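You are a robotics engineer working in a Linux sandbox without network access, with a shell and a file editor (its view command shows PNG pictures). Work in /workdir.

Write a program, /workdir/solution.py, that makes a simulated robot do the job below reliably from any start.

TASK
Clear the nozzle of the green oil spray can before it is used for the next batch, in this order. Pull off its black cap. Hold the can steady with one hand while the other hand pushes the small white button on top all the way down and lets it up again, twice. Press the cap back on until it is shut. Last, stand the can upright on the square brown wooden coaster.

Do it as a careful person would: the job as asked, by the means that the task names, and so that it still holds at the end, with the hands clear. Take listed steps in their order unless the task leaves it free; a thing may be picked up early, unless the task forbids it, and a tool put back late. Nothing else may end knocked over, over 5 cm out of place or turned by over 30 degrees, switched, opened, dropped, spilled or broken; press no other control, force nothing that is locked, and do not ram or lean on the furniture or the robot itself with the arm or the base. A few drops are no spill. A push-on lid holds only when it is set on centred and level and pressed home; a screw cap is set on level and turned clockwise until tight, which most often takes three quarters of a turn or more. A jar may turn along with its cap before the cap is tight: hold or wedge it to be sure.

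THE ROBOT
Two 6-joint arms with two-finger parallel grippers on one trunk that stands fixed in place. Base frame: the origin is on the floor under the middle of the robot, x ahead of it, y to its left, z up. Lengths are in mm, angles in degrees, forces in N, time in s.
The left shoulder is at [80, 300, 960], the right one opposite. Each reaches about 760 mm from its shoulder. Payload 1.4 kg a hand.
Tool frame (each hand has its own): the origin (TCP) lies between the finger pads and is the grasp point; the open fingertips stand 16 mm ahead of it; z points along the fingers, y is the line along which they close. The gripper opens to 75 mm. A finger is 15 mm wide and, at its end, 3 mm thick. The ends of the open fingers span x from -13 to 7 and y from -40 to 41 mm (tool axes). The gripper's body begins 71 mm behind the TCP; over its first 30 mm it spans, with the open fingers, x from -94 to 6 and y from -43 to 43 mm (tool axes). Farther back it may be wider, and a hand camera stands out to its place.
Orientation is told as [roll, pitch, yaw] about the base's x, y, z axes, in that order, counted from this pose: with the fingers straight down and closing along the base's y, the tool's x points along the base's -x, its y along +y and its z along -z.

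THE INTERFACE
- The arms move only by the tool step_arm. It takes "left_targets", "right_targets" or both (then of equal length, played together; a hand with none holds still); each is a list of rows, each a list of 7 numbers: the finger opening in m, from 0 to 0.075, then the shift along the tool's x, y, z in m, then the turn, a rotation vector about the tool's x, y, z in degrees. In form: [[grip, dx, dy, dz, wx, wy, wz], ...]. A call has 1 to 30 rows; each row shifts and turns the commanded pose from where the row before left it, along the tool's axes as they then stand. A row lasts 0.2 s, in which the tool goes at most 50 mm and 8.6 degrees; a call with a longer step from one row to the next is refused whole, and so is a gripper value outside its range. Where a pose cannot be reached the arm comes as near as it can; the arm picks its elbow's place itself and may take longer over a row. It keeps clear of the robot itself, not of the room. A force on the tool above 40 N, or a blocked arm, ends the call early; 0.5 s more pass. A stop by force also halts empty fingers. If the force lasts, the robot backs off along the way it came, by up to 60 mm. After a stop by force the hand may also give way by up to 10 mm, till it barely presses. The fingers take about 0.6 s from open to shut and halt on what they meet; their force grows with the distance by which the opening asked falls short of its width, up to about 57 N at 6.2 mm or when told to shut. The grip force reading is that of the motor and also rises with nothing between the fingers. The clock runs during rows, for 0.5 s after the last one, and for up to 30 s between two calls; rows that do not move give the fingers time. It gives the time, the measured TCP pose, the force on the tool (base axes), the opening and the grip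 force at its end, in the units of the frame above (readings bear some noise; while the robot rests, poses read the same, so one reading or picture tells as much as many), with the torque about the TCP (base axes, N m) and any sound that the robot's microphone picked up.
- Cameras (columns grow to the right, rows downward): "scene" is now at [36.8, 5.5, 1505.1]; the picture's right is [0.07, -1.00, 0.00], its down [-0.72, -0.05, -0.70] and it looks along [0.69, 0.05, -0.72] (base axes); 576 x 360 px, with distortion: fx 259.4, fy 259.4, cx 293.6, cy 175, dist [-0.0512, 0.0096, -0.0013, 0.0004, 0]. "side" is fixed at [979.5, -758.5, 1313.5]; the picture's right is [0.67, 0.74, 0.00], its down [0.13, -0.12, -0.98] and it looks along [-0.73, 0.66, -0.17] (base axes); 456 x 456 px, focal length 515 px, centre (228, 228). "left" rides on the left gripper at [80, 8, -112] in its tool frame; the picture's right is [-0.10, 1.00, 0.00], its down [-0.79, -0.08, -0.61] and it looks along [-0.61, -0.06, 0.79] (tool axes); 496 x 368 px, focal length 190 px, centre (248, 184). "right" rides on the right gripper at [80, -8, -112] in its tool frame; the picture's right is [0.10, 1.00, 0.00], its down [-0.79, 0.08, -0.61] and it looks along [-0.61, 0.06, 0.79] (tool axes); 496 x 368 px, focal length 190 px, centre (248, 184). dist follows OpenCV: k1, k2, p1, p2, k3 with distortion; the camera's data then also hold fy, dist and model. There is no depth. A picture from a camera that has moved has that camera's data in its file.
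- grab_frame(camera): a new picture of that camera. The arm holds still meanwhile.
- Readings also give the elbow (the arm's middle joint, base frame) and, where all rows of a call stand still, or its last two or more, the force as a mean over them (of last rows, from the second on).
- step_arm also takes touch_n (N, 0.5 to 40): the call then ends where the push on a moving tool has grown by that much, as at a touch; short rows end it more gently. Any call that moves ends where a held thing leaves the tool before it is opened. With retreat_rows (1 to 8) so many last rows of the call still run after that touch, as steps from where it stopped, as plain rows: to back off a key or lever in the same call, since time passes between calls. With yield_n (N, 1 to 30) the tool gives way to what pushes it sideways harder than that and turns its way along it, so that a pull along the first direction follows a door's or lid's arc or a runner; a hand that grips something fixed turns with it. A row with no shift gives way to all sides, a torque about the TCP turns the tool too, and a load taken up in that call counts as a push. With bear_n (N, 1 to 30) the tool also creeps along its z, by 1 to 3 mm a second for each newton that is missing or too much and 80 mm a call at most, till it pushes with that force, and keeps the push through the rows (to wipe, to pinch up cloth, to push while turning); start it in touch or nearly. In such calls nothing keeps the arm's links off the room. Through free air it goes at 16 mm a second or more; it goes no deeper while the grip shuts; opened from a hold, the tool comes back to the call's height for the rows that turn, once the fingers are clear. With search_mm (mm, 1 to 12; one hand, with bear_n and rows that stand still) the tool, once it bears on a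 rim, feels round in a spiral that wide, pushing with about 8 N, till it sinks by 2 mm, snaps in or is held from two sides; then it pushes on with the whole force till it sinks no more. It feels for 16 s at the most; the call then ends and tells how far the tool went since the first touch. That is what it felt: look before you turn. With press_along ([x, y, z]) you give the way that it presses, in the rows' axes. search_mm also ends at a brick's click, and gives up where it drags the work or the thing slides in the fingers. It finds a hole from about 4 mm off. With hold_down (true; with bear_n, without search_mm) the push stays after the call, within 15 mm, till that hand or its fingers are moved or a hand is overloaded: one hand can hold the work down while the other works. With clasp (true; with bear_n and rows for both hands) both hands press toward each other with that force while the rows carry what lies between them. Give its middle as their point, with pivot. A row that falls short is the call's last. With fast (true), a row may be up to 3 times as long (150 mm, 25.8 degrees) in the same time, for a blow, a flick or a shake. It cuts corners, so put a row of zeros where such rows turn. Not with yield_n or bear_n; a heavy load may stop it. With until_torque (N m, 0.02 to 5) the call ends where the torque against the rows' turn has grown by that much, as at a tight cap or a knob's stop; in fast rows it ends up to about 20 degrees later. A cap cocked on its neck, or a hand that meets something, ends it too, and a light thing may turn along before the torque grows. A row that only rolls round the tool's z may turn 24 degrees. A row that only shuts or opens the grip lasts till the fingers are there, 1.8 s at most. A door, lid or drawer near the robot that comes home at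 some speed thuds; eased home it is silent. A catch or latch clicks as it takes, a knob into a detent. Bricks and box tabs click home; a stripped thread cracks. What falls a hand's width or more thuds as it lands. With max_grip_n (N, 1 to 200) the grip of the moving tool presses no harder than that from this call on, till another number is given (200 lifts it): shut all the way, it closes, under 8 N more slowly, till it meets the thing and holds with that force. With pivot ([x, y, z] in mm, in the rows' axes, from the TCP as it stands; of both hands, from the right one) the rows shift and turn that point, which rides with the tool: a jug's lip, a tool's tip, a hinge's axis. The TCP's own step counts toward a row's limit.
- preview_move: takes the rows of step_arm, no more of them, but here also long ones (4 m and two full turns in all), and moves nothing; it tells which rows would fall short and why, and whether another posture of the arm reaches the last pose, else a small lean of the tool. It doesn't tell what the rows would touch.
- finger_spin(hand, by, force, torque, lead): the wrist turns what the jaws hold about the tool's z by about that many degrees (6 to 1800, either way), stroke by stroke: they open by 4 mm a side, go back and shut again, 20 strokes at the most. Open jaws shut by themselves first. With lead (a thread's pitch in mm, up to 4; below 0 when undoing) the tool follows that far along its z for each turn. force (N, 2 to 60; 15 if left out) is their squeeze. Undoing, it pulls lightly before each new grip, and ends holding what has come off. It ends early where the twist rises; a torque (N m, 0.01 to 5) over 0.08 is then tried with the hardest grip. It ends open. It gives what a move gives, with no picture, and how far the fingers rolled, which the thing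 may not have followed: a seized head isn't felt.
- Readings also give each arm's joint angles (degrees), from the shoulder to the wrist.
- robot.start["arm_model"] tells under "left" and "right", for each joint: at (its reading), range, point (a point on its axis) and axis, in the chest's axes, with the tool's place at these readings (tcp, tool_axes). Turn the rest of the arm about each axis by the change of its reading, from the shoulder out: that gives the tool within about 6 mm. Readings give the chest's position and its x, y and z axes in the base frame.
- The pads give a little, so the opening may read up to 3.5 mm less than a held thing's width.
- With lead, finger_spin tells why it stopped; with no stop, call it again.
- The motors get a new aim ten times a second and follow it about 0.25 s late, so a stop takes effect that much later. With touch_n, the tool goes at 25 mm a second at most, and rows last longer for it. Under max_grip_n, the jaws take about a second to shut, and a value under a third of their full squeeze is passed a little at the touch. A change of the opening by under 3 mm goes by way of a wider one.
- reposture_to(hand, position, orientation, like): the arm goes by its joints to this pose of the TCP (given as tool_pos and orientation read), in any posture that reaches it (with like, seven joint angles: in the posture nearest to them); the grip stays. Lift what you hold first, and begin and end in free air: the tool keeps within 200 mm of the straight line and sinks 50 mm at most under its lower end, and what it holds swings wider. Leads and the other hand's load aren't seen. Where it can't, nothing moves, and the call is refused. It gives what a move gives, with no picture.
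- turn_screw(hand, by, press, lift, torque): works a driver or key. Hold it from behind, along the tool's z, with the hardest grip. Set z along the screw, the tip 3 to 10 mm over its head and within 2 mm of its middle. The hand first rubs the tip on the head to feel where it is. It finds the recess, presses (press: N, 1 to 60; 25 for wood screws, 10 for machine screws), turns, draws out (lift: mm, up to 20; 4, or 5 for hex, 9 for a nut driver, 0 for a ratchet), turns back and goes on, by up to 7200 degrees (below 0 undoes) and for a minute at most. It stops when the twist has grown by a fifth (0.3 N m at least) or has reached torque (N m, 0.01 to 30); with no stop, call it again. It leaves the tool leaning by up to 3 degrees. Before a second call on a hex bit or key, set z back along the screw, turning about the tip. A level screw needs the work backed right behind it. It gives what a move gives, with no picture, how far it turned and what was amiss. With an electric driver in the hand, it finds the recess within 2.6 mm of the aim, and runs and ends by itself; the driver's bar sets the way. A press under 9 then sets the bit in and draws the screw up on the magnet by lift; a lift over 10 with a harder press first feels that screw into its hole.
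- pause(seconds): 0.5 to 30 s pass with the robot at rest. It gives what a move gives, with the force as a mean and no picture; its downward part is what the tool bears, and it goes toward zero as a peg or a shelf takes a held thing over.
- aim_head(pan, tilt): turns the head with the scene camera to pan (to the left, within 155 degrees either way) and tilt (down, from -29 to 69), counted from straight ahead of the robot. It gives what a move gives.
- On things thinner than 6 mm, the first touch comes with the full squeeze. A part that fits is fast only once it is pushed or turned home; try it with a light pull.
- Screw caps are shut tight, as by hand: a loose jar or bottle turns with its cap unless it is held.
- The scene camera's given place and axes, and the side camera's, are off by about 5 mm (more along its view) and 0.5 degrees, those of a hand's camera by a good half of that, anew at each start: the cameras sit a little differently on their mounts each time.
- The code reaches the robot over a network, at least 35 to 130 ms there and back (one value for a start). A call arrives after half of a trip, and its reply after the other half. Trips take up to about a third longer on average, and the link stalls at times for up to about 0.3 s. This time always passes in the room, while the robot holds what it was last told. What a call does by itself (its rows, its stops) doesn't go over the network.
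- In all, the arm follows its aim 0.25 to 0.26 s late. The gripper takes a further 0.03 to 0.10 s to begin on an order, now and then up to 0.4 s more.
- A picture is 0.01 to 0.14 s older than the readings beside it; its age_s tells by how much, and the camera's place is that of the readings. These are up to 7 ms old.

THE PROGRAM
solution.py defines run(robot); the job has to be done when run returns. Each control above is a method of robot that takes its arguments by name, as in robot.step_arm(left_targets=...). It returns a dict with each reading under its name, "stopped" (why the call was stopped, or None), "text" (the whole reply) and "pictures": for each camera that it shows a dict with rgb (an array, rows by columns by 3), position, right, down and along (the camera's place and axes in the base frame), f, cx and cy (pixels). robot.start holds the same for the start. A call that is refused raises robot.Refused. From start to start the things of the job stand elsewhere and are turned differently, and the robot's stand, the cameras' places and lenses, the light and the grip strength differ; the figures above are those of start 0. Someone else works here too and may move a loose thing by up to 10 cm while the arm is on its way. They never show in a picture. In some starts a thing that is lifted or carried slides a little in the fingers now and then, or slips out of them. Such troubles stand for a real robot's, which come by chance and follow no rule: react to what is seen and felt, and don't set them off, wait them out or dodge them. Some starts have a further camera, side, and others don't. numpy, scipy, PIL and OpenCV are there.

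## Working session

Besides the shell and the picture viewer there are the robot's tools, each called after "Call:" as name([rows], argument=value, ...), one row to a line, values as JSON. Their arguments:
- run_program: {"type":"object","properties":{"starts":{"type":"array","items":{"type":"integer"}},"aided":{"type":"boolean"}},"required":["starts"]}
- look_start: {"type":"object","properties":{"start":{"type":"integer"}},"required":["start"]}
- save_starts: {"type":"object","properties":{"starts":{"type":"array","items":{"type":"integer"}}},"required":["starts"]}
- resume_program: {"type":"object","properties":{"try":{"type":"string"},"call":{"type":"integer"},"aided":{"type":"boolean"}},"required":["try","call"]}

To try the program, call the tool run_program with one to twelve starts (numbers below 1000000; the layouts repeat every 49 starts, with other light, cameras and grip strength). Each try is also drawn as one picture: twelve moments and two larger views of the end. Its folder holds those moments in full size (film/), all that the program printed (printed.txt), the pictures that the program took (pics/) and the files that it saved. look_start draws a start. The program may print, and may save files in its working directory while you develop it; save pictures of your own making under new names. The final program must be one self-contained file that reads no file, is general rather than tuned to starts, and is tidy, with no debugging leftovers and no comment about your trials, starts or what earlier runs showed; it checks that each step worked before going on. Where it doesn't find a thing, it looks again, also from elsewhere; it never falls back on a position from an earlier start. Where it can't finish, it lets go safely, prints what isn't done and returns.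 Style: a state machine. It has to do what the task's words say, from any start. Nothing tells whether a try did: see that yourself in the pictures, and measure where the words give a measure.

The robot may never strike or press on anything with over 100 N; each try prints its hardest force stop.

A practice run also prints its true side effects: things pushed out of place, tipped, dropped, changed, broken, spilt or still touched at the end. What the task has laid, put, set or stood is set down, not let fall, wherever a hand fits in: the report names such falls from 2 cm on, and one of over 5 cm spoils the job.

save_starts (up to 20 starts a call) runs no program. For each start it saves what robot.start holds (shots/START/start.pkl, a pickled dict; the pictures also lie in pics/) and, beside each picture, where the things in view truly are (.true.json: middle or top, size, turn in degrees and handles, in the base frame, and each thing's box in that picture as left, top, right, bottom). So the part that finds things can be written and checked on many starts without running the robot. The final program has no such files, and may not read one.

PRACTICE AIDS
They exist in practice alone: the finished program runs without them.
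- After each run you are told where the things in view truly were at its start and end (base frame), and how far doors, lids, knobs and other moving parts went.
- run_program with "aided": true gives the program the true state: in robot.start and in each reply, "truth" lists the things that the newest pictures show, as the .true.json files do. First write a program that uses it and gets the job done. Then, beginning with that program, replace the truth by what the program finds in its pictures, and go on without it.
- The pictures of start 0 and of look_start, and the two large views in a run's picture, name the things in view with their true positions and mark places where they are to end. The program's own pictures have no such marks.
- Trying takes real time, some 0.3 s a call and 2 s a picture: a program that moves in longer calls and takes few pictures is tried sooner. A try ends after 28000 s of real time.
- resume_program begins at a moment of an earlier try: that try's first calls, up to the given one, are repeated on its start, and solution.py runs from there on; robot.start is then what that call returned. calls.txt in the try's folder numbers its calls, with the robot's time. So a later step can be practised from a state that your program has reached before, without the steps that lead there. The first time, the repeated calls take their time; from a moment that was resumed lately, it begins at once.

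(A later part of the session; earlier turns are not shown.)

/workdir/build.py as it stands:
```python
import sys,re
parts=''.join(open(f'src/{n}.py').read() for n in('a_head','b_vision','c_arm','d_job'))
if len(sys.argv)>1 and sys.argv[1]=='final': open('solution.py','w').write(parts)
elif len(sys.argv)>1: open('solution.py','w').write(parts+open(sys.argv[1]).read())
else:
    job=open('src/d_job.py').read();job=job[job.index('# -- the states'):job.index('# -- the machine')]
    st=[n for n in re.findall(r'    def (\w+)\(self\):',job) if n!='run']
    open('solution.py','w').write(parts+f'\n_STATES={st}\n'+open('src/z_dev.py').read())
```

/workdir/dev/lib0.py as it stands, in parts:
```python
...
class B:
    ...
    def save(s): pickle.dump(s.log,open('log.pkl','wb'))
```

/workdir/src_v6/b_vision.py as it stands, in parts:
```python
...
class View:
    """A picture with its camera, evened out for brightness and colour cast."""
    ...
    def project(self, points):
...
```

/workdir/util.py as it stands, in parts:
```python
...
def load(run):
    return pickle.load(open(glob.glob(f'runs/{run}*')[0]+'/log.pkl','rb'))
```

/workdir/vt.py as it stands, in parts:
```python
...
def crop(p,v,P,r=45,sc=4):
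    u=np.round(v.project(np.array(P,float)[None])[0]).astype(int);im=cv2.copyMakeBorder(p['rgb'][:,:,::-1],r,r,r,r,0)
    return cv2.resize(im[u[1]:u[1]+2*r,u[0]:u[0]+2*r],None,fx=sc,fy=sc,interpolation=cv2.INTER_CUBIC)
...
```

Call:
run_program(starts=[536,537,538,539,540,541,542,543,544,545,546,547])

```text
start 536: the program ran to its end; ended at 237 s after 195 calls; force stops 0; side effects: none; picture: runs/055_start536/film.png
truly, at the start (base frame, mm): oil spray can middle [430.0, 125.0, 1016.0], turned -18.0 degrees; wooden coaster middle [404.0, -216.0, 944.0], turned -180.0 degrees; spray can cap middle [430.0, 125.0, 1104.0], turned -18.0 degrees
truly, at the end (base frame, mm): oil spray can middle [399.0, -218.0, 1025.0], turned -5.0 degrees; wooden coaster middle [404.0, -216.0, 944.0], turned -180.0 degrees; spray can cap middle [399.0, -218.0, 1113.0], turned -1.0 degrees; measuring jug middle [715.0, -490.0, 1012.0], turned -70.0 degrees
truly, parts that move: spray button slides from 0 (shut) to 3 (open) mm: -0 at the start, -0 to 2.5 on the way, -0 at the end; top drawer slides from 0 (shut) to 615 (open) mm: 0 at the start, 0 to 0 on the way, 0 at the end
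Done.

start 537: the program ran to its end; ended at 274 s after 220 calls; force stops 0; side effects: none; picture: runs/055_start537/film.png
truly, at the start (base frame, mm): oil spray can middle [596.0, 111.0, 1016.0], turned -142.0 degrees; wooden coaster middle [660.0, -214.0, 944.0], turned 160.0 degrees; spray can cap middle [596.0, 111.0, 1104.0], turned -142.0 degrees; right baking cupboard door middle [518.0, -446.0, 525.0], turned to 0.0 degrees (shut 0.0, open 108.0)
truly, at the end (base frame, mm): oil spray can middle [664.0, -211.0, 1025.0], turned -123.0 degrees; wooden coaster middle [660.0, -214.0, 944.0], turned 160.0 degrees; spray can cap middle [664.0, -211.0, 1113.0], turned -120.0 degrees
truly, parts that move: right baking cupboard door turns from 0 (shut) to 108 (open) degrees: 0 at the start, 0 to 0 on the way, 0 at the end; spray button slides from 0 (shut) to 3 (open) mm: -0 at the start, -0 to 2.4 on the way, -0 at the end; top drawer slides from 0 (shut) to 615 (open) mm: 0 at the start, 0 to 0 on the way, 0 at the end; kitchen scale tare button slides from 0 (shut) to 2 (open) mm: -0 at the start, -0 to -0 on the way, -0 at the end
Done.

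start 538: the program ran to its end; ended at 287 s after 245 calls; force stops 0; side effects: none; picture: runs/055_start538/film.png
truly, at the start (base frame, mm): oil spray can middle [578.0, 96.0, 1016.0], turned 121.0 degrees; wooden coaster middle [569.0, -211.0, 944.0], turned -148.0 degrees; spray can cap middle [578.0, 96.0, 1104.0], turned 121.0 degrees
truly, at the end (base frame, mm): oil spray can middle [576.0, -209.0, 1025.0], turned 140.0 degrees; spray button middle [576.0, -209.0, 1110.0], slid to -0.0 (shut 0.0, open 3.0); wooden coaster middle [570.0, -211.0, 944.0], turned -148.0 degrees; spray can cap middle [576.0, -209.0, 1113.0], turned 143.0 degrees
truly, parts that move: top drawer slides from 0 (shut) to 615 (open) mm: 0 at the start, 0 to 0 on the way, 0 at the end; spray button slides from 0 (shut) to 3 (open) mm: -0 at the start, -0 to 3 on the way, -0 at the end
Done.

start 539: the program ran to its end; ended at 253 s after 215 calls; force stops 0; side effects: none; picture: runs/055_start539/film.png
truly, at the start (base frame, mm): oil spray can middle [565.0, -15.0, 1016.0], turned -90.0 degrees; wooden coaster middle [510.0, -204.0, 944.0], turned -46.0 degrees; spray can cap middle [565.0, -15.0, 1104.0], turned -90.0 degrees
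truly, at the end (base frame, mm): oil spray can middle [513.0, -203.0, 1025.0], turned -66.0 degrees; wooden coaster middle [510.0, -204.0, 944.0], turned -46.0 degrees; spray can cap middle [513.0, -203.0, 1113.0], turned -60.0 degrees
truly, parts that move: kitchen scale tare button slides from 0 (shut) to 2 (open) mm: -0 at the start, -0 to -0 on the way, -0 at the end; spray button slides from 0 (shut) to 3 (open) mm: -0 at the start, -0 to 3 on the way, -0 at the end; top drawer slides from 0 (shut) to 615 (open) mm: 0 at the start, 0 to 0 on the way, 0 at the end
Done.

start 540: the program ran to its end; ended at 268 s after 212 calls; force stops 0; side effects: none; picture: runs/055_start540/film.png
truly, at the start (base frame, mm): oil spray can middle [548.0, 131.0, 1016.0], turned -132.0 degrees; wooden coaster middle [553.0, -94.0, 944.0], turned -90.0 degrees; spray can cap middle [548.0, 131.0, 1104.0], turned -132.0 degrees; right baking cupboard door middle [518.0, -346.0, 525.0], turned to 0.0 degrees (shut 0.0, open 108.0)
truly, at the end (base frame, mm): oil spray can middle [555.0, -107.0, 1025.0], turned -118.0 degrees; wooden coaster middle [554.0, -101.0, 944.0], turned -90.0 degrees; spray can cap middle [555.0, -107.0, 1113.0], turned -118.0 degrees
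truly, parts that move: right baking cupboard door turns from 0 (shut) to 108 (open) degrees: 0 at the start, 0 to 0 on the way, 0 at the end; spray button slides from 0 (shut) to 3 (open) mm: -0 at the start, -0 to 2.5 on the way, -0 at the end
Done.

start 541: the program ran to its end; ended at 278 s after 225 calls; force stops 0; side effects: none; picture: runs/055_start541/film.png
truly, at the start (base frame, mm): oil spray can middle [568.0, 90.0, 1016.0], turned -62.0 degrees; wooden coaster middle [511.0, -225.0, 944.0], turned -22.0 degrees; spray can cap middle [568.0, 90.0, 1104.0], turned -62.0 degrees
truly, at the end (base frame, mm): oil spray can middle [512.0, -223.0, 1025.0], turned -38.0 degrees; wooden coaster middle [512.0, -225.0, 944.0], turned -22.0 degrees; spray can cap middle [512.0, -223.0, 1113.0], turned -39.0 degrees; measuring jug middle [715.0, -490.0, 1012.0], turned -70.0 degrees
truly, parts that move: kitchen scale tare button slides from 0 (shut) to 2 (open) mm: -0 at the start, -0 to -0 on the way, -0 at the end; spray button slides from 0 (shut) to 3 (open) mm: -0 at the start, -0 to 2.7 on the way, -0 at the end; top drawer slides from 0 (shut) to 615 (open) mm: 0 at the start, 0 to 0 on the way, 0 at the end
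Done.

start 542: the program ran to its end; ended at 286 s after 242 calls; force stops 0; side effects: none; picture: runs/055_start542/film.png
truly, at the start (base frame, mm): oil spray can middle [466.0, 72.0, 1016.0], turned -34.0 degrees; wooden coaster middle [565.0, -168.0, 944.0], turned -117.0 degrees
truly, at the end (base frame, mm): oil spray can middle [566.0, -167.0, 1025.0], turned -28.0 degrees; wooden coaster middle [566.0, -168.0, 944.0], turned -117.0 degrees; spray can cap middle [566.0, -167.0, 1113.0], turned -29.0 degrees
truly, parts that move: spray button slides from 0 (shut) to 3 (open) mm: -0 at the start, -0 to 3 on the way, -0 at the end; top drawer slides from 0 (shut) to 615 (open) mm: 0 at the start, 0 to 0 on the way, 0 at the end; kitchen scale tare button slides from 0 (shut) to 2 (open) mm: -0 at the start, -0 to -0 on the way, -0 at the end
Done.

start 543: the program ran to its end; ended at 244 s after 193 calls; force stops 0; side effects: none; picture: runs/055_start543/film.png
truly, at the start (base frame, mm): oil spray can middle [535.0, 204.0, 1016.0], turned -109.0 degrees; wooden coaster middle [481.0, -41.0, 944.0], turned 40.0 degrees; spray can cap middle [535.0, 204.0, 1104.0], turned -109.0 degrees
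truly, at the end (base frame, mm): oil spray can middle [479.0, -44.0, 1025.0], turned -95.0 degrees; wooden coaster middle [481.0, -41.0, 944.0], turned 40.0 degrees; spray can cap middle [479.0, -44.0, 1113.0], turned -94.0 degrees; measuring jug middle [715.0, -440.0, 1012.0], turned -70.0 degrees
truly, parts that move: spray button slides from 0 (shut) to 3 (open) mm: -0 at the start, -0 to 3 on the way, -0 at the end; kitchen scale tare button slides from 0 (shut) to 2 (open) mm: -0 at the start, -0 to -0 on the way, -0 at the end
Done.

start 544: the program ran to its end; ended at 263 s after 212 calls; force stops 0; side effects: none; picture: runs/055_start544/film.png
truly, at the start (base frame, mm): oil spray can middle [583.0, 135.0, 1016.0], turned -60.0 degrees; wooden coaster middle [661.0, -75.0, 944.0], turned 141.0 degrees; spray can cap middle [583.0, 135.0, 1104.0], turned -60.0 degrees; right baking cupboard door middle [518.0, -346.0, 525.0], turned to 0.0 degrees (shut 0.0, open 108.0)
truly, at the end (base frame, mm): oil spray can middle [664.0, -81.0, 1025.0], turned -33.0 degrees; wooden coaster middle [661.0, -75.0, 944.0], turned 141.0 degrees; spray can cap middle [664.0, -81.0, 1113.0], turned -40.0 degrees
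truly, parts that move: right baking cupboard door turns from 0 (shut) to 108 (open) degrees: 0 at the start, 0 to 0 on the way, 0 at the end; kitchen scale tare button slides from 0 (shut) to 2 (open) mm: -0 at the start, -0 to -0 on the way, -0 at the end; spray button slides from 0 (shut) to 3 (open) mm: -0 at the start, -0 to 3 on the way, -0 at the end
Done.

start 545: the program ran to its end; ended at 289 s after 233 calls; force stops 0; side effects: none; picture: runs/055_start545/film.png
truly, at the start (base frame, mm): oil spray can middle [506.0, 13.0, 1016.0], turned -82.0 degrees; wooden coaster middle [585.0, -300.0, 944.0], turned 63.0 degrees; right baking cupboard door middle [468.0, -446.0, 525.0], turned to 0.0 degrees (shut 0.0, open 108.0); spray can cap middle [506.0, 13.0, 1104.0], turned -82.0 degrees
truly, at the end (base frame, mm): oil spray can middle [584.0, -292.0, 1025.0], turned -65.0 degrees; spray button middle [584.0, -292.0, 1110.0], slid to -0.0 (shut 0.0, open 3.0); wooden coaster middle [585.0, -300.0, 944.0], turned 63.0 degrees; spray can cap middle [584.0, -292.0, 1113.0], turned -69.0 degrees
truly, parts that move: right baking cupboard door turns from 0 (shut) to 108 (open) degrees: 0 at the start, 0 to 0 on the way, 0 at the end; spray button slides from 0 (shut) to 3 (open) mm: -0 at the start, -0 to 2.6 on the way, -0 at the end; top drawer slides from 0 (shut) to 615 (open) mm: 0 at the start, 0 to 0 on the way, 0 at the end; kettle switch turns from 0 (shut) to 14 (open) degrees: 0 at the start, 0 to 0 on the way, 0 at the end
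Done.

start 546: the program ran to its end; ended at 264 s after 216 calls; force stops 0; side effects: none; picture: runs/055_start546/film.png
truly, at the start (base frame, mm): oil spray can middle [463.0, -118.0, 1016.0], turned 73.0 degrees; wooden coaster middle [423.0, -263.0, 944.0], turned 26.0 degrees; spray can cap middle [463.0, -118.0, 1104.0], turned 73.0 degrees
truly, at the end (base frame, mm): oil spray can middle [422.0, -264.0, 1025.0], turned 103.0 degrees; wooden coaster middle [423.0, -263.0, 944.0], turned 26.0 degrees; spray can cap middle [422.0, -264.0, 1113.0], turned 98.0 degrees
truly, parts that move: spray button slides from 0 (shut) to 3 (open) mm: -0 at the start, -0 to 2.9 on the way, -0 at the end; top drawer slides from 0 (shut) to 615 (open) mm: 0 at the start, 0 to 0 on the way, 0 at the end
Done.

start 547: the program ran to its end; ended at 264 s after 225 calls; force stops 0; side effects: none; picture: runs/055_start547/film.png
truly, at the start (base frame, mm): oil spray can middle [595.0, 150.0, 1016.0], turned -14.0 degrees; wooden coaster middle [660.0, -148.0, 944.0], turned 46.0 degrees; spray can cap middle [595.0, 150.0, 1104.0], turned -14.0 degrees; right baking cupboard door middle [518.0, -346.0, 525.0], turned to 0.0 degrees (shut 0.0, open 108.0)
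truly, at the end (base frame, mm): oil spray can middle [655.0, -145.0, 1025.0], turned 24.0 degrees; wooden coaster middle [661.0, -148.0, 944.0], turned 46.0 degrees; spray can cap middle [657.0, -146.0, 1112.0], turned 20.0 degrees
truly, parts that move: right baking cupboard door turns from 0 (shut) to 108 (open) degrees: 0 at the start, 0 to 0 on the way, 0 at the end; kitchen scale tare button slides from 0 (shut) to 2 (open) mm: -0 at the start, -0 to -0 on the way, -0 at the end; spray button slides from 0 (shut) to 3 (open) mm: -0 at the start, -0 to 2.3 on the way, -0 at the end
Done.
```

```bash
cd /workdir; tail -75 runs/055_start547/calls.txt | awk '{printf "%s:%s:%s  ",$1,$2,substr($4,1,4)}'; echo; ls runs/055_start547/pics | grep png | tail -24 | tr '\n' ' '; cat > solution.py <<'E'
def run(robot):
    print([l for l in robot.start['text'].splitlines() if 'heard' in l or 'width' in l])
    for c in ('scene',):
        r = robot.grab_frame(camera=c)
        print([(t['name'], t.get('centre'), t.get('tilt')) for t in r.get('truth') or [] if 'can' in t['name']])
E
```

```text
151:177.7:step  152:178.5:step  153:178.5:grab  154:179.9:step  155:180.7:step  156:181.4:step  157:183.2:step  158:186.4:step  159:187.5:step  160:188.3:step  161:189.4:step  162:191.4:step  163:192.6:step  164:196.4:step  165:197.1:step  166:199.1:step  167:201.1:step  168:202.2:step  169:206.8:step  170:206.9:grab  171:210.7:step  172:211.4:step  173:211.5:grab  174:214.1:step  175:214.9:step  176:215.7:step  177:216.4:step  178:216.5:grab  179:218.5:step  180:219.2:step  181:219.3:grab  182:221.1:step  183:221.9:step  184:222.6:step  185:223.4:step  186:223.4:grab  187:225.1:step  188:226.0:step  189:226.8:step  190:227.5:step  191:227.6:grab  192:229.4:step  193:230.4:step  194:230.4:grab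  195:232.6:step  196:233.3:step  197:234.1:step  198:235.2:step  199:235.3:grab  200:236.9:step  201:237.0:grab  202:238.8:step  203:239.9:step  204:241.1:step  205:242.3:step  206:242.3:grab  207:244.2:step  208:244.2:grab  209:245.8:step  210:247.0:step  211:248.2:step  212:249.6:step  213:249.7:grab  214:250.7:step  215:250.8:grab  216:252.2:step  217:252.9:step  218:254.5:step  219:255.6:step  220:256.3:step  221:258.1:step  222:260.1:step  223:261.2:step  224:264.0:step  225:264.0:grab  
148_scene.png 150_left.png 153_left.png 156_left.png 160_left.png 164_left.png 168_left.png 171_left.png 172_left.png 179_left.png 199_scene.png 202_right.png 207_right.png 211_right.png 216_right.png 221_right.png 225_right.png 230_right.png 232_right.png 237_right.png 240_right.png 245_scene.png 247_right.png 258_scene.png 
```

Call:
resume_program(try="055_start547", call=169, aided=true)

```text
start 547: the program ran to its end; ended at 207 s after 1 calls; force stops 0; side effects: none; picture: runs/056_start547/film.png
truly, at the start (base frame, mm): oil spray can middle [595.0, 150.0, 1016.0], turned -14.0 degrees; wooden coaster middle [660.0, -148.0, 944.0], turned 46.0 degrees; spray can cap middle [595.0, 150.0, 1104.0], turned -14.0 degrees; right baking cupboard door middle [518.0, -346.0, 525.0], turned to 0.0 degrees (shut 0.0, open 108.0)
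truly, at the end (base frame, mm): oil spray can middle [489.0, 98.0, 1016.0], turned 20.0 degrees; wooden coaster middle [660.0, -148.0, 944.0], turned 46.0 degrees; spray can cap middle [489.0, 98.0, 1104.0], turned 15.0 degrees
truly, parts that move: right baking cupboard door turns from 0 (shut) to 108 (open) degrees: 0 at the start, 0 to 0 on the way, 0 at the end
['left_gripper_width: 74.9', 'right_gripper_width: 74.9']
[('oil spray can', [489.0, 98.0, 1016.0], 0), ('spray can cap', [489.0, 98.0, 1104.0], 0)]
```

Call:
resume_program(try="055_start547", call=193, aided=true)

```text
start 547: the program ran to its end; ended at 230 s after 1 calls; force stops 0; side effects: oil spray is still touched; picture: runs/057_start547/film.png
truly, at the start (base frame, mm): oil spray can middle [595.0, 150.0, 1016.0], turned -14.0 degrees; wooden coaster middle [660.0, -148.0, 944.0], turned 46.0 degrees; spray can cap middle [595.0, 150.0, 1104.0], turned -14.0 degrees; right baking cupboard door middle [518.0, -346.0, 525.0], turned to 0.0 degrees (shut 0.0, open 108.0)
truly, at the end (base frame, mm): oil spray can middle [487.0, 100.0, 1018.0], turned 20.0 degrees; wooden coaster middle [660.0, -148.0, 944.0], turned 46.0 degrees; spray can cap middle [486.0, 101.0, 1106.0], turned 15.0 degrees; side plate middle [850.0, 75.0, 950.0], turned -90.0 degrees
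truly, parts that move: right baking cupboard door turns from 0 (shut) to 108 (open) degrees: 0 at the start, 0 to 0 on the way, 0 at the end
['left_gripper_width: 74.9', 'right_gripper_width: 55.4']
[('oil spray can', [487.0, 100.0, 1018.0], 1), ('spray can cap', [486.0, 101.0, 1106.0], 1)]
```

Call:
resume_program(try="055_start547", call=216, aided=true)

```text
start 547: the program ran to its end; ended at 251 s after 1 calls; force stops 0; side effects: oil spray is still touched; picture: runs/058_start547/film.png
truly, at the start (base frame, mm): oil spray can middle [595.0, 150.0, 1016.0], turned -14.0 degrees; wooden coaster middle [660.0, -148.0, 944.0], turned 46.0 degrees; spray can cap middle [595.0, 150.0, 1104.0], turned -14.0 degrees; right baking cupboard door middle [518.0, -346.0, 525.0], turned to 0.0 degrees (shut 0.0, open 108.0)
truly, at the end (base frame, mm): oil spray can middle [655.0, -146.0, 1051.0], turned 20.0 degrees; wooden coaster middle [660.0, -148.0, 944.0], turned 46.0 degrees; spray can cap middle [652.0, -151.0, 1139.0], turned 15.0 degrees; stoneware mixing bowl middle [885.0, -185.0, 1002.0], turned -90.0 degrees; side plate middle [850.0, 75.0, 950.0], turned -90.0 degrees; measuring jug middle [815.0, -440.0, 1012.0], turned -70.0 degrees; mug middle [1085.0, -185.0, 987.0], turned -120.0 degrees
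truly, parts that move: right baking cupboard door turns from 0 (shut) to 108 (open) degrees: 0 at the start, 0 to 0 on the way, 0 at the end
['left_gripper_width: 74.9', 'right_gripper_width: 55.4']
[('oil spray can', [655.0, -146.0, 1051.0], 4), ('spray can cap', [652.0, -151.0, 1139.0], 4)]
```

Call:
resume_program(try="055_start547", call=220, aided=true)

```text
start 547: the program ran to its end; ended at 255 s after 1 calls; force stops 0; side effects: oil spray is still touched; picture: runs/059_start547/film.png
truly, at the start (base frame, mm): oil spray can middle [595.0, 150.0, 1016.0], turned -14.0 degrees; wooden coaster middle [660.0, -148.0, 944.0], turned 46.0 degrees; spray can cap middle [595.0, 150.0, 1104.0], turned -14.0 degrees; right baking cupboard door middle [518.0, -346.0, 525.0], turned to 0.0 degrees (shut 0.0, open 108.0)
truly, at the end (base frame, mm): oil spray can middle [653.0, -146.0, 1026.0], turned 21.0 degrees; wooden coaster middle [660.0, -148.0, 944.0], turned 46.0 degrees; spray can cap middle [654.0, -152.0, 1115.0], turned 15.0 degrees; stoneware mixing bowl middle [885.0, -185.0, 1002.0], turned -90.0 degrees; side plate middle [850.0, 75.0, 950.0], turned -90.0 degrees; measuring jug middle [815.0, -440.0, 1012.0], turned -70.0 degrees; mug middle [1085.0, -185.0, 987.0], turned -120.0 degrees
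truly, parts that move: right baking cupboard door turns from 0 (shut) to 108 (open) degrees: 0 at the start, 0 to 0 on the way, 0 at the end
['left_gripper_width: 74.9', 'right_gripper_width: 55.1']
[('oil spray can', [653.0, -146.0, 1026.0], 4), ('spray can cap', [654.0, -152.0, 1115.0], 4)]
```

```bash
cd /workdir && python build.py final && python - <<'E'
from PIL import Image,ImageDraw
fs=[f'runs/055_start547/pics/{n}_right.png' for n in('221','225','230','232','237','240','247')]
W=Image.new('RGB',(400*4,520*2))
for i,f in enumerate(fs):
    im=Image.open(f).convert('RGB').crop((148,20,348,280)).rotate(180).resize((400,520),Image.LANCZOS);ImageDraw.Draw(im).text((4,4),f[-13:],fill='yellow');W.paste(im,(400*(i%4),520*(i//4)))
W.save('v/547.png')
E
```

```text
(no output)
```

View /workdir/v/547.png

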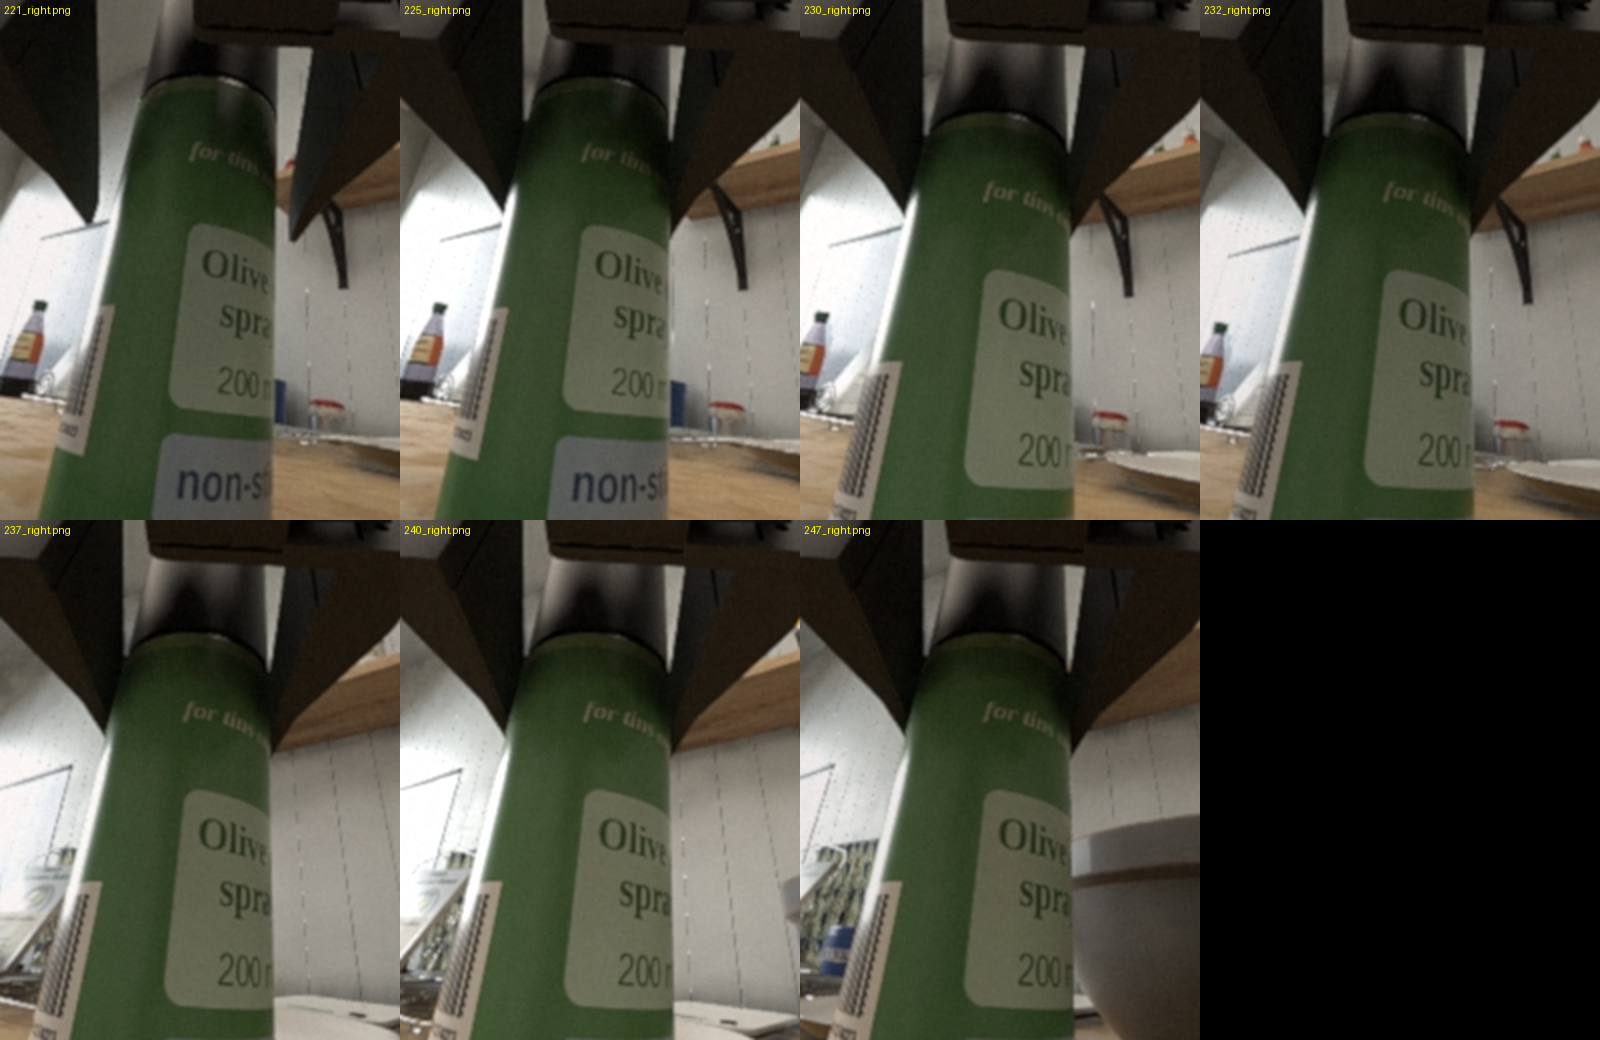

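```bash
cd /workdir && cat > solution.py <<'E'
def run(robot):
    print([l for l in robot.start['text'].splitlines() if 'heard' in l or 'width' in l or 'right_tool' in l])
    for k in range(4):
        r = robot.grab_frame(camera='scene')
        print(r.get('t'), [(t['name'], t.get('centre'), t.get('tilt'), t.get('turn')) for t in r.get('truth') or [] if 'can' in t['name']])
        r = robot.pause(seconds=0.7)
        print([l for l in r['text'].splitlines() if 'heard' in l])
E
```

```text
(no output)
```

Call:
resume_program(try="055_start547", call=221, aided=true)

```text
start 547: the program ran to its end; ended at 262 s after 8 calls; force stops 0; side effects: none; picture: runs/060_start547/film.png
truly, at the start (base frame, mm): oil spray can middle [595.0, 150.0, 1016.0], turned -14.0 degrees; wooden coaster middle [660.0, -148.0, 944.0], turned 46.0 degrees; spray can cap middle [595.0, 150.0, 1104.0], turned -14.0 degrees; right baking cupboard door middle [518.0, -346.0, 525.0], turned to 0.0 degrees (shut 0.0, open 108.0)
truly, at the end (base frame, mm): oil spray can middle [653.0, -141.0, 1025.0], turned 21.0 degrees; wooden coaster middle [660.0, -148.0, 944.0], turned 46.0 degrees; spray can cap middle [653.0, -141.0, 1113.0], turned 15.0 degrees; stoneware mixing bowl middle [885.0, -185.0, 1002.0], turned -90.0 degrees; side plate middle [850.0, 75.0, 950.0], turned -90.0 degrees; measuring jug middle [815.0, -440.0, 1012.0], turned -70.0 degrees; mug middle [1085.0, -185.0, 987.0], turned -120.0 degrees
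truly, parts that move: right baking cupboard door turns from 0 (shut) to 108 (open) degrees: 0 at the start, 0 to 0 on the way, 0 at the end
['left_gripper_width: 74.9', 'right_tool_pos: [650.2, -147.5, 1056.4]', 'right_gripper_width: 74.9']
None [('oil spray can', [653.0, -141.0, 1025.0], 0, None), ('spray can cap', [653.0, -141.0, 1113.0], 0, None)]
[]
None [('oil spray can', [653.0, -141.0, 1025.0], 0, None), ('spray can cap', [653.0, -141.0, 1113.0], 0, None)]
[]
None [('oil spray can', [653.0, -141.0, 1025.0], 0, None), ('spray can cap', [653.0, -141.0, 1113.0], 0, None)]
[]
None [('oil spray can', [653.0, -141.0, 1025.0], 0, None), ('spray can cap', [653.0, -141.0, 1113.0], 0, None)]
[]
```

Call:
resume_program(try="055_start547", call=222, aided=true)

```text
start 547: the program ran to its end; ended at 264 s after 8 calls; force stops 0; side effects: none; picture: runs/061_start547/film.png
truly, at the start (base frame, mm): oil spray can middle [595.0, 150.0, 1016.0], turned -14.0 degrees; wooden coaster middle [660.0, -148.0, 944.0], turned 46.0 degrees; spray can cap middle [595.0, 150.0, 1104.0], turned -14.0 degrees; right baking cupboard door middle [518.0, -346.0, 525.0], turned to 0.0 degrees (shut 0.0, open 108.0)
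truly, at the end (base frame, mm): oil spray can middle [653.0, -141.0, 1025.0], turned 21.0 degrees; wooden coaster middle [660.0, -148.0, 944.0], turned 46.0 degrees; spray can cap middle [653.0, -141.0, 1113.0], turned 15.0 degrees; stoneware mixing bowl middle [885.0, -185.0, 1002.0], turned -90.0 degrees; measuring jug middle [815.0, -440.0, 1012.0], turned -70.0 degrees; side plate middle [850.0, 75.0, 950.0], turned -90.0 degrees
truly, parts that move: right baking cupboard door turns from 0 (shut) to 108 (open) degrees: 0 at the start, 0 to 0 on the way, 0 at the end
['left_gripper_width: 74.9', 'right_tool_pos: [591.9, -192.2, 1053.6]', 'right_gripper_width: 74.9']
None [('oil spray can', [653.0, -141.0, 1025.0], 0, None), ('spray can cap', [653.0, -141.0, 1113.0], 0, None)]
[]
None [('oil spray can', [653.0, -141.0, 1025.0], 0, None), ('spray can cap', [653.0, -141.0, 1113.0], 0, None)]
[]
None [('oil spray can', [653.0, -141.0, 1025.0], 0, None), ('spray can cap', [653.0, -141.0, 1113.0], 0, None)]
[]
None [('oil spray can', [653.0, -141.0, 1025.0], 0, None), ('spray can cap', [653.0, -141.0, 1113.0], 0, None)]
[]
```

```bash
cd /workdir && python build.py final && cmp solution.py solution_v6_final.py
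```

```text
(no output)
```

```bash
cd /workdir && ls runs/055_start547/film runs/055_start547; python - <<'E'
from PIL import Image
import glob,json,numpy as np
exec(open('solution.py').read())
W=Image.new('RGB',(1600,640))
for i,(f,P) in enumerate((('runs/055_start547/pics/199_scene.png',(489,98,1040)),('runs/055_start547/pics/258_scene.png',(655,-145,1050)),(sorted(glob.glob('runs/049_start516/pics/*_scene.png'))[-1],(508,-115,1050)),(sorted(glob.glob('runs/055_start537/pics/*_scene.png'))[-1],(664,-211,1050)))):
    p=json.load(open(f[:-4]+'.json'));im=Image.open(f).convert('RGB');p['rgb']=np.array(im)
    u=View(p).project(np.array(P,float));W.paste(im.crop((int(u[0])-25,int(u[1])-40,int(u[0])+25,int(u[1])+40)).resize((400,640),Image.BICUBIC),(400*i,0))
W.save('v/547b.png')
E
```

```text
runs/055_start547:
calls.txt
film
film.png
pics
printed.txt
solution.py

runs/055_start547/film:
00_0s.png
01_18s.png
02_36s.png
03_59s.png
04_77s.png
05_104s.png
06_124s.png
07_150s.png
08_176s.png
09_207s.png
10_244s.png
11_264s.png
```

View /workdir/v/547b.png

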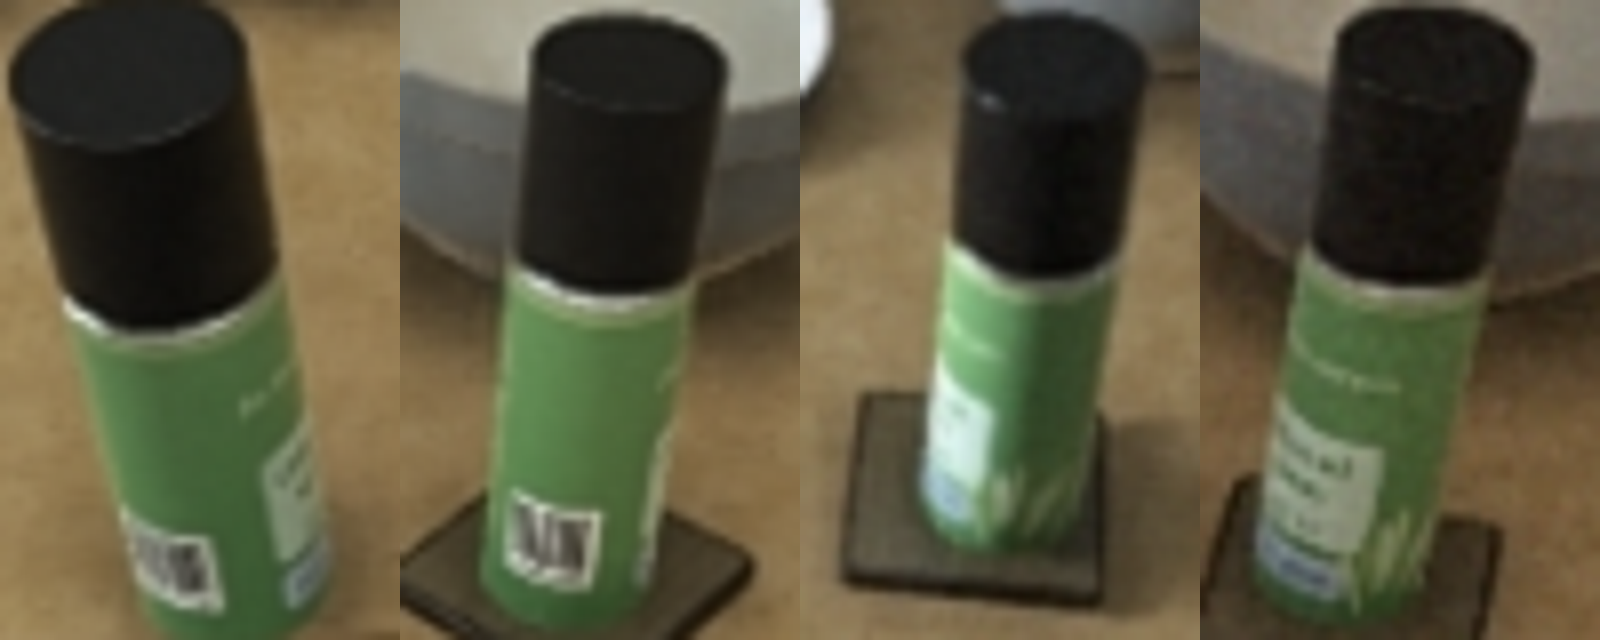

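```bash
cd /workdir && cat > t51.py <<'E'
import glob,re,numpy as np
n=0
for f in sorted(glob.glob('runs/0[2-5]*/dev.txt')):
    snd=[];st=''
    for l in open(f):
        if 'heard' in l: snd.append((l.split()[0],st,re.findall(r'heard: ([^\']*)',l)[0]))
        m=re.match(r'#\d+ t=\d+ (\w+) ay can\[(.*?)\]t(\d+) an cap\[(.*?)\]t(\d+)',l)
        m0=re.match(r'#\d+ t=\d+ (\w+)',l)
        if m0: st=m0.group(1)
        if m and st in('stand_can','end','hold_can'):
            a,b=(np.array(eval(m.group(k))) for k in (2,4));d=b-a
            if m.group(3)=='0' and np.abs(d[:2]).max()<15 and 80<d[2]<95:
                n+=1
                if np.abs(d[:2]).max()>=2 or d[2]!=88 and d[2]!=89 or m.group(5)!='0': print(f[5:-8],st,d,'tilt',m.group(5),snd[-3:])
print(n)
E
python t51.py
```

```text
045_start411 hold_can [ 1 -4 87] tilt 5 [('#37', 'bring_can', 'pop')]
045_start411 hold_can [11 -9 84] tilt 19 [('#37', 'bring_can', 'pop')]
045_start411 hold_can [ 0 -1 87] tilt 0 [('#192', 'shut_cap', 'snap'), ('#241', 'stand_can', 'pop'), ('#251', 'stand_can', 'snap')]
323
```

```bash
cd /workdir && grep -v " fit " runs/045_start411/dev.txt | tail -32; grep -v " fit " runs/050_start516/dev.txt | head -12
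```

```text
#70 t=81 recover ay can[394, 91, 1017]t2 an cap[398, 82, 1103]t16 oaster[476, -182, 944]t0
#72 t=84 let_go ay can[394, 91, 1017]t2 an cap[398, 82, 1103]t16 oaster[476, -182, 944]t0
#80 t=100 survey ay can[396, 91, 1016]t0 an cap[407, 82, 1100]t19 oaster[476, -182, 944]t0
#81 t=100 hold_can ay can[396, 91, 1016]t0 an cap[407, 82, 1100]t19 oaster[476, -182, 944]t0
#98 t=121 pull_cap ay can[393, 91, 1017]t1 an cap[400, 85, 1102]t14 oaster[476, -182, 944]t0
#118 t=145 park_cap ay can[393, 90, 1016]t1 an cap[394, 84, 1153]t2 oaster[476, -182, 944]t0
#134 t=164 press_button ay can[393, 90, 1016]t1 an cap[403, 232, 971]t0 oaster[476, -182, 944]t0
  #147 None ['heard: click']
  #158 None ['heard: click']
#165 t=206 fetch_cap ay can[393, 91, 1016]t1 an cap[403, 232, 971]t0 oaster[476, -182, 944]t0
#180 t=222 shut_cap ay can[393, 91, 1016]t1 an cap[402, 232, 994]t0 oaster[476, -182, 944]t0
  #192 None ['heard: snap']
#193 t=240 let_go ay can[392, 91, 1016]t1 an cap[391, 91, 1105]t1 oaster[476, -182, 944]t0
#203 t=258 survey ay can[394, 91, 1016]t0 an cap[394, 91, 1104]t0 oaster[476, -182, 944]t0
#204 t=258 stand_can ay can[394, 91, 1016]t0 an cap[394, 91, 1104]t0 oaster[476, -182, 944]t0
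  #241 None ['heard: pop']
  #251 None ['heard: snap']
#254 t=313 survey ay can[468, -180, 1025]t0 an cap[469, -181, 1112]t0 oaster[476, -182, 944]t0
#255 t=313 bring_can ay can[468, -180, 1025]t0 an cap[469, -181, 1112]t0 oaster[476, -182, 944]t0
  SLID [26.7  1.5  5.8] 2.4119587567170737
#298 t=360 hold_can ay can[417, 91, 1016]t0 an cap[417, 90, 1103]t0 oaster[476, -182, 944]t0
#309 t=372 pull_cap ay can[415, 90, 1016]t0 an cap[415, 90, 1103]t0 oaster[476, -182, 944]t0
  #318 None ['heard: pop']
#319 t=389 park_cap ay can[416, 91, 1016]t0 an cap[412, 93, 1150]t10 oaster[476, -182, 944]t0
#335 t=408 fetch_cap ay can[416, 91, 1016]t0 an cap[424, 230, 971]t0 oaster[476, -182, 944]t0
#352 t=425 shut_cap ay can[416, 91, 1016]t0 an cap[424, 230, 996]t0 oaster[476, -182, 944]t0
  #367 None ['heard: snap']
#368 t=446 let_go ay can[416, 91, 1016]t0 an cap[416, 91, 1105]t0 oaster[476, -182, 944]t0
#378 t=464 survey ay can[416, 91, 1016]t0 an cap[416, 91, 1104]t0 oaster[476, -182, 944]t0
#379 t=464 stand_can ay can[416, 91, 1016]t0 an cap[416, 91, 1104]t0 oaster[476, -182, 944]t0
#423 t=514 survey ay can[464, -178, 1025]t0 an cap[464, -178, 1113]t0 oaster[476, -182, 944]t0
#424 t=514 end ay can[464, -178, 1025]t0 an cap[464, -178, 1113]t0 oaster[476, -182, 944]t0
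#0 t=0 get_ready 
#4 t=10 survey ay can[550, 129, 1016]t0 an cap[550, 129, 1104]t0 oaster[517, -108, 944]t0
#6 t=12 bring_can ay can[550, 129, 1016]t0 an cap[550, 129, 1104]t0 oaster[517, -108, 944]t0
  #34 None ['heard: pop']
  #36 None ['heard: snap']
#39 t=49 hold_can ay can[452, 100, 1016]t0 an cap[452, 100, 1104]t0 oaster[517, -108, 944]t0
#58 t=68 pull_cap ay can[451, 100, 1016]t1 an cap[450, 100, 1105]t1 oaster[517, -108, 944]t0
  #70 None ['heard: pop']
#71 t=87 park_cap ay can[450, 98, 1016]t0 an cap[448, 98, 1151]t11 oaster[517, -108, 944]t0
#87 t=107 press_button ay can[450, 98, 1016]t0 an cap[456, 236, 971]t0 oaster[517, -108, 944]t0
  #98 None ['heard: click']
  #109 None ['heard: click']
```

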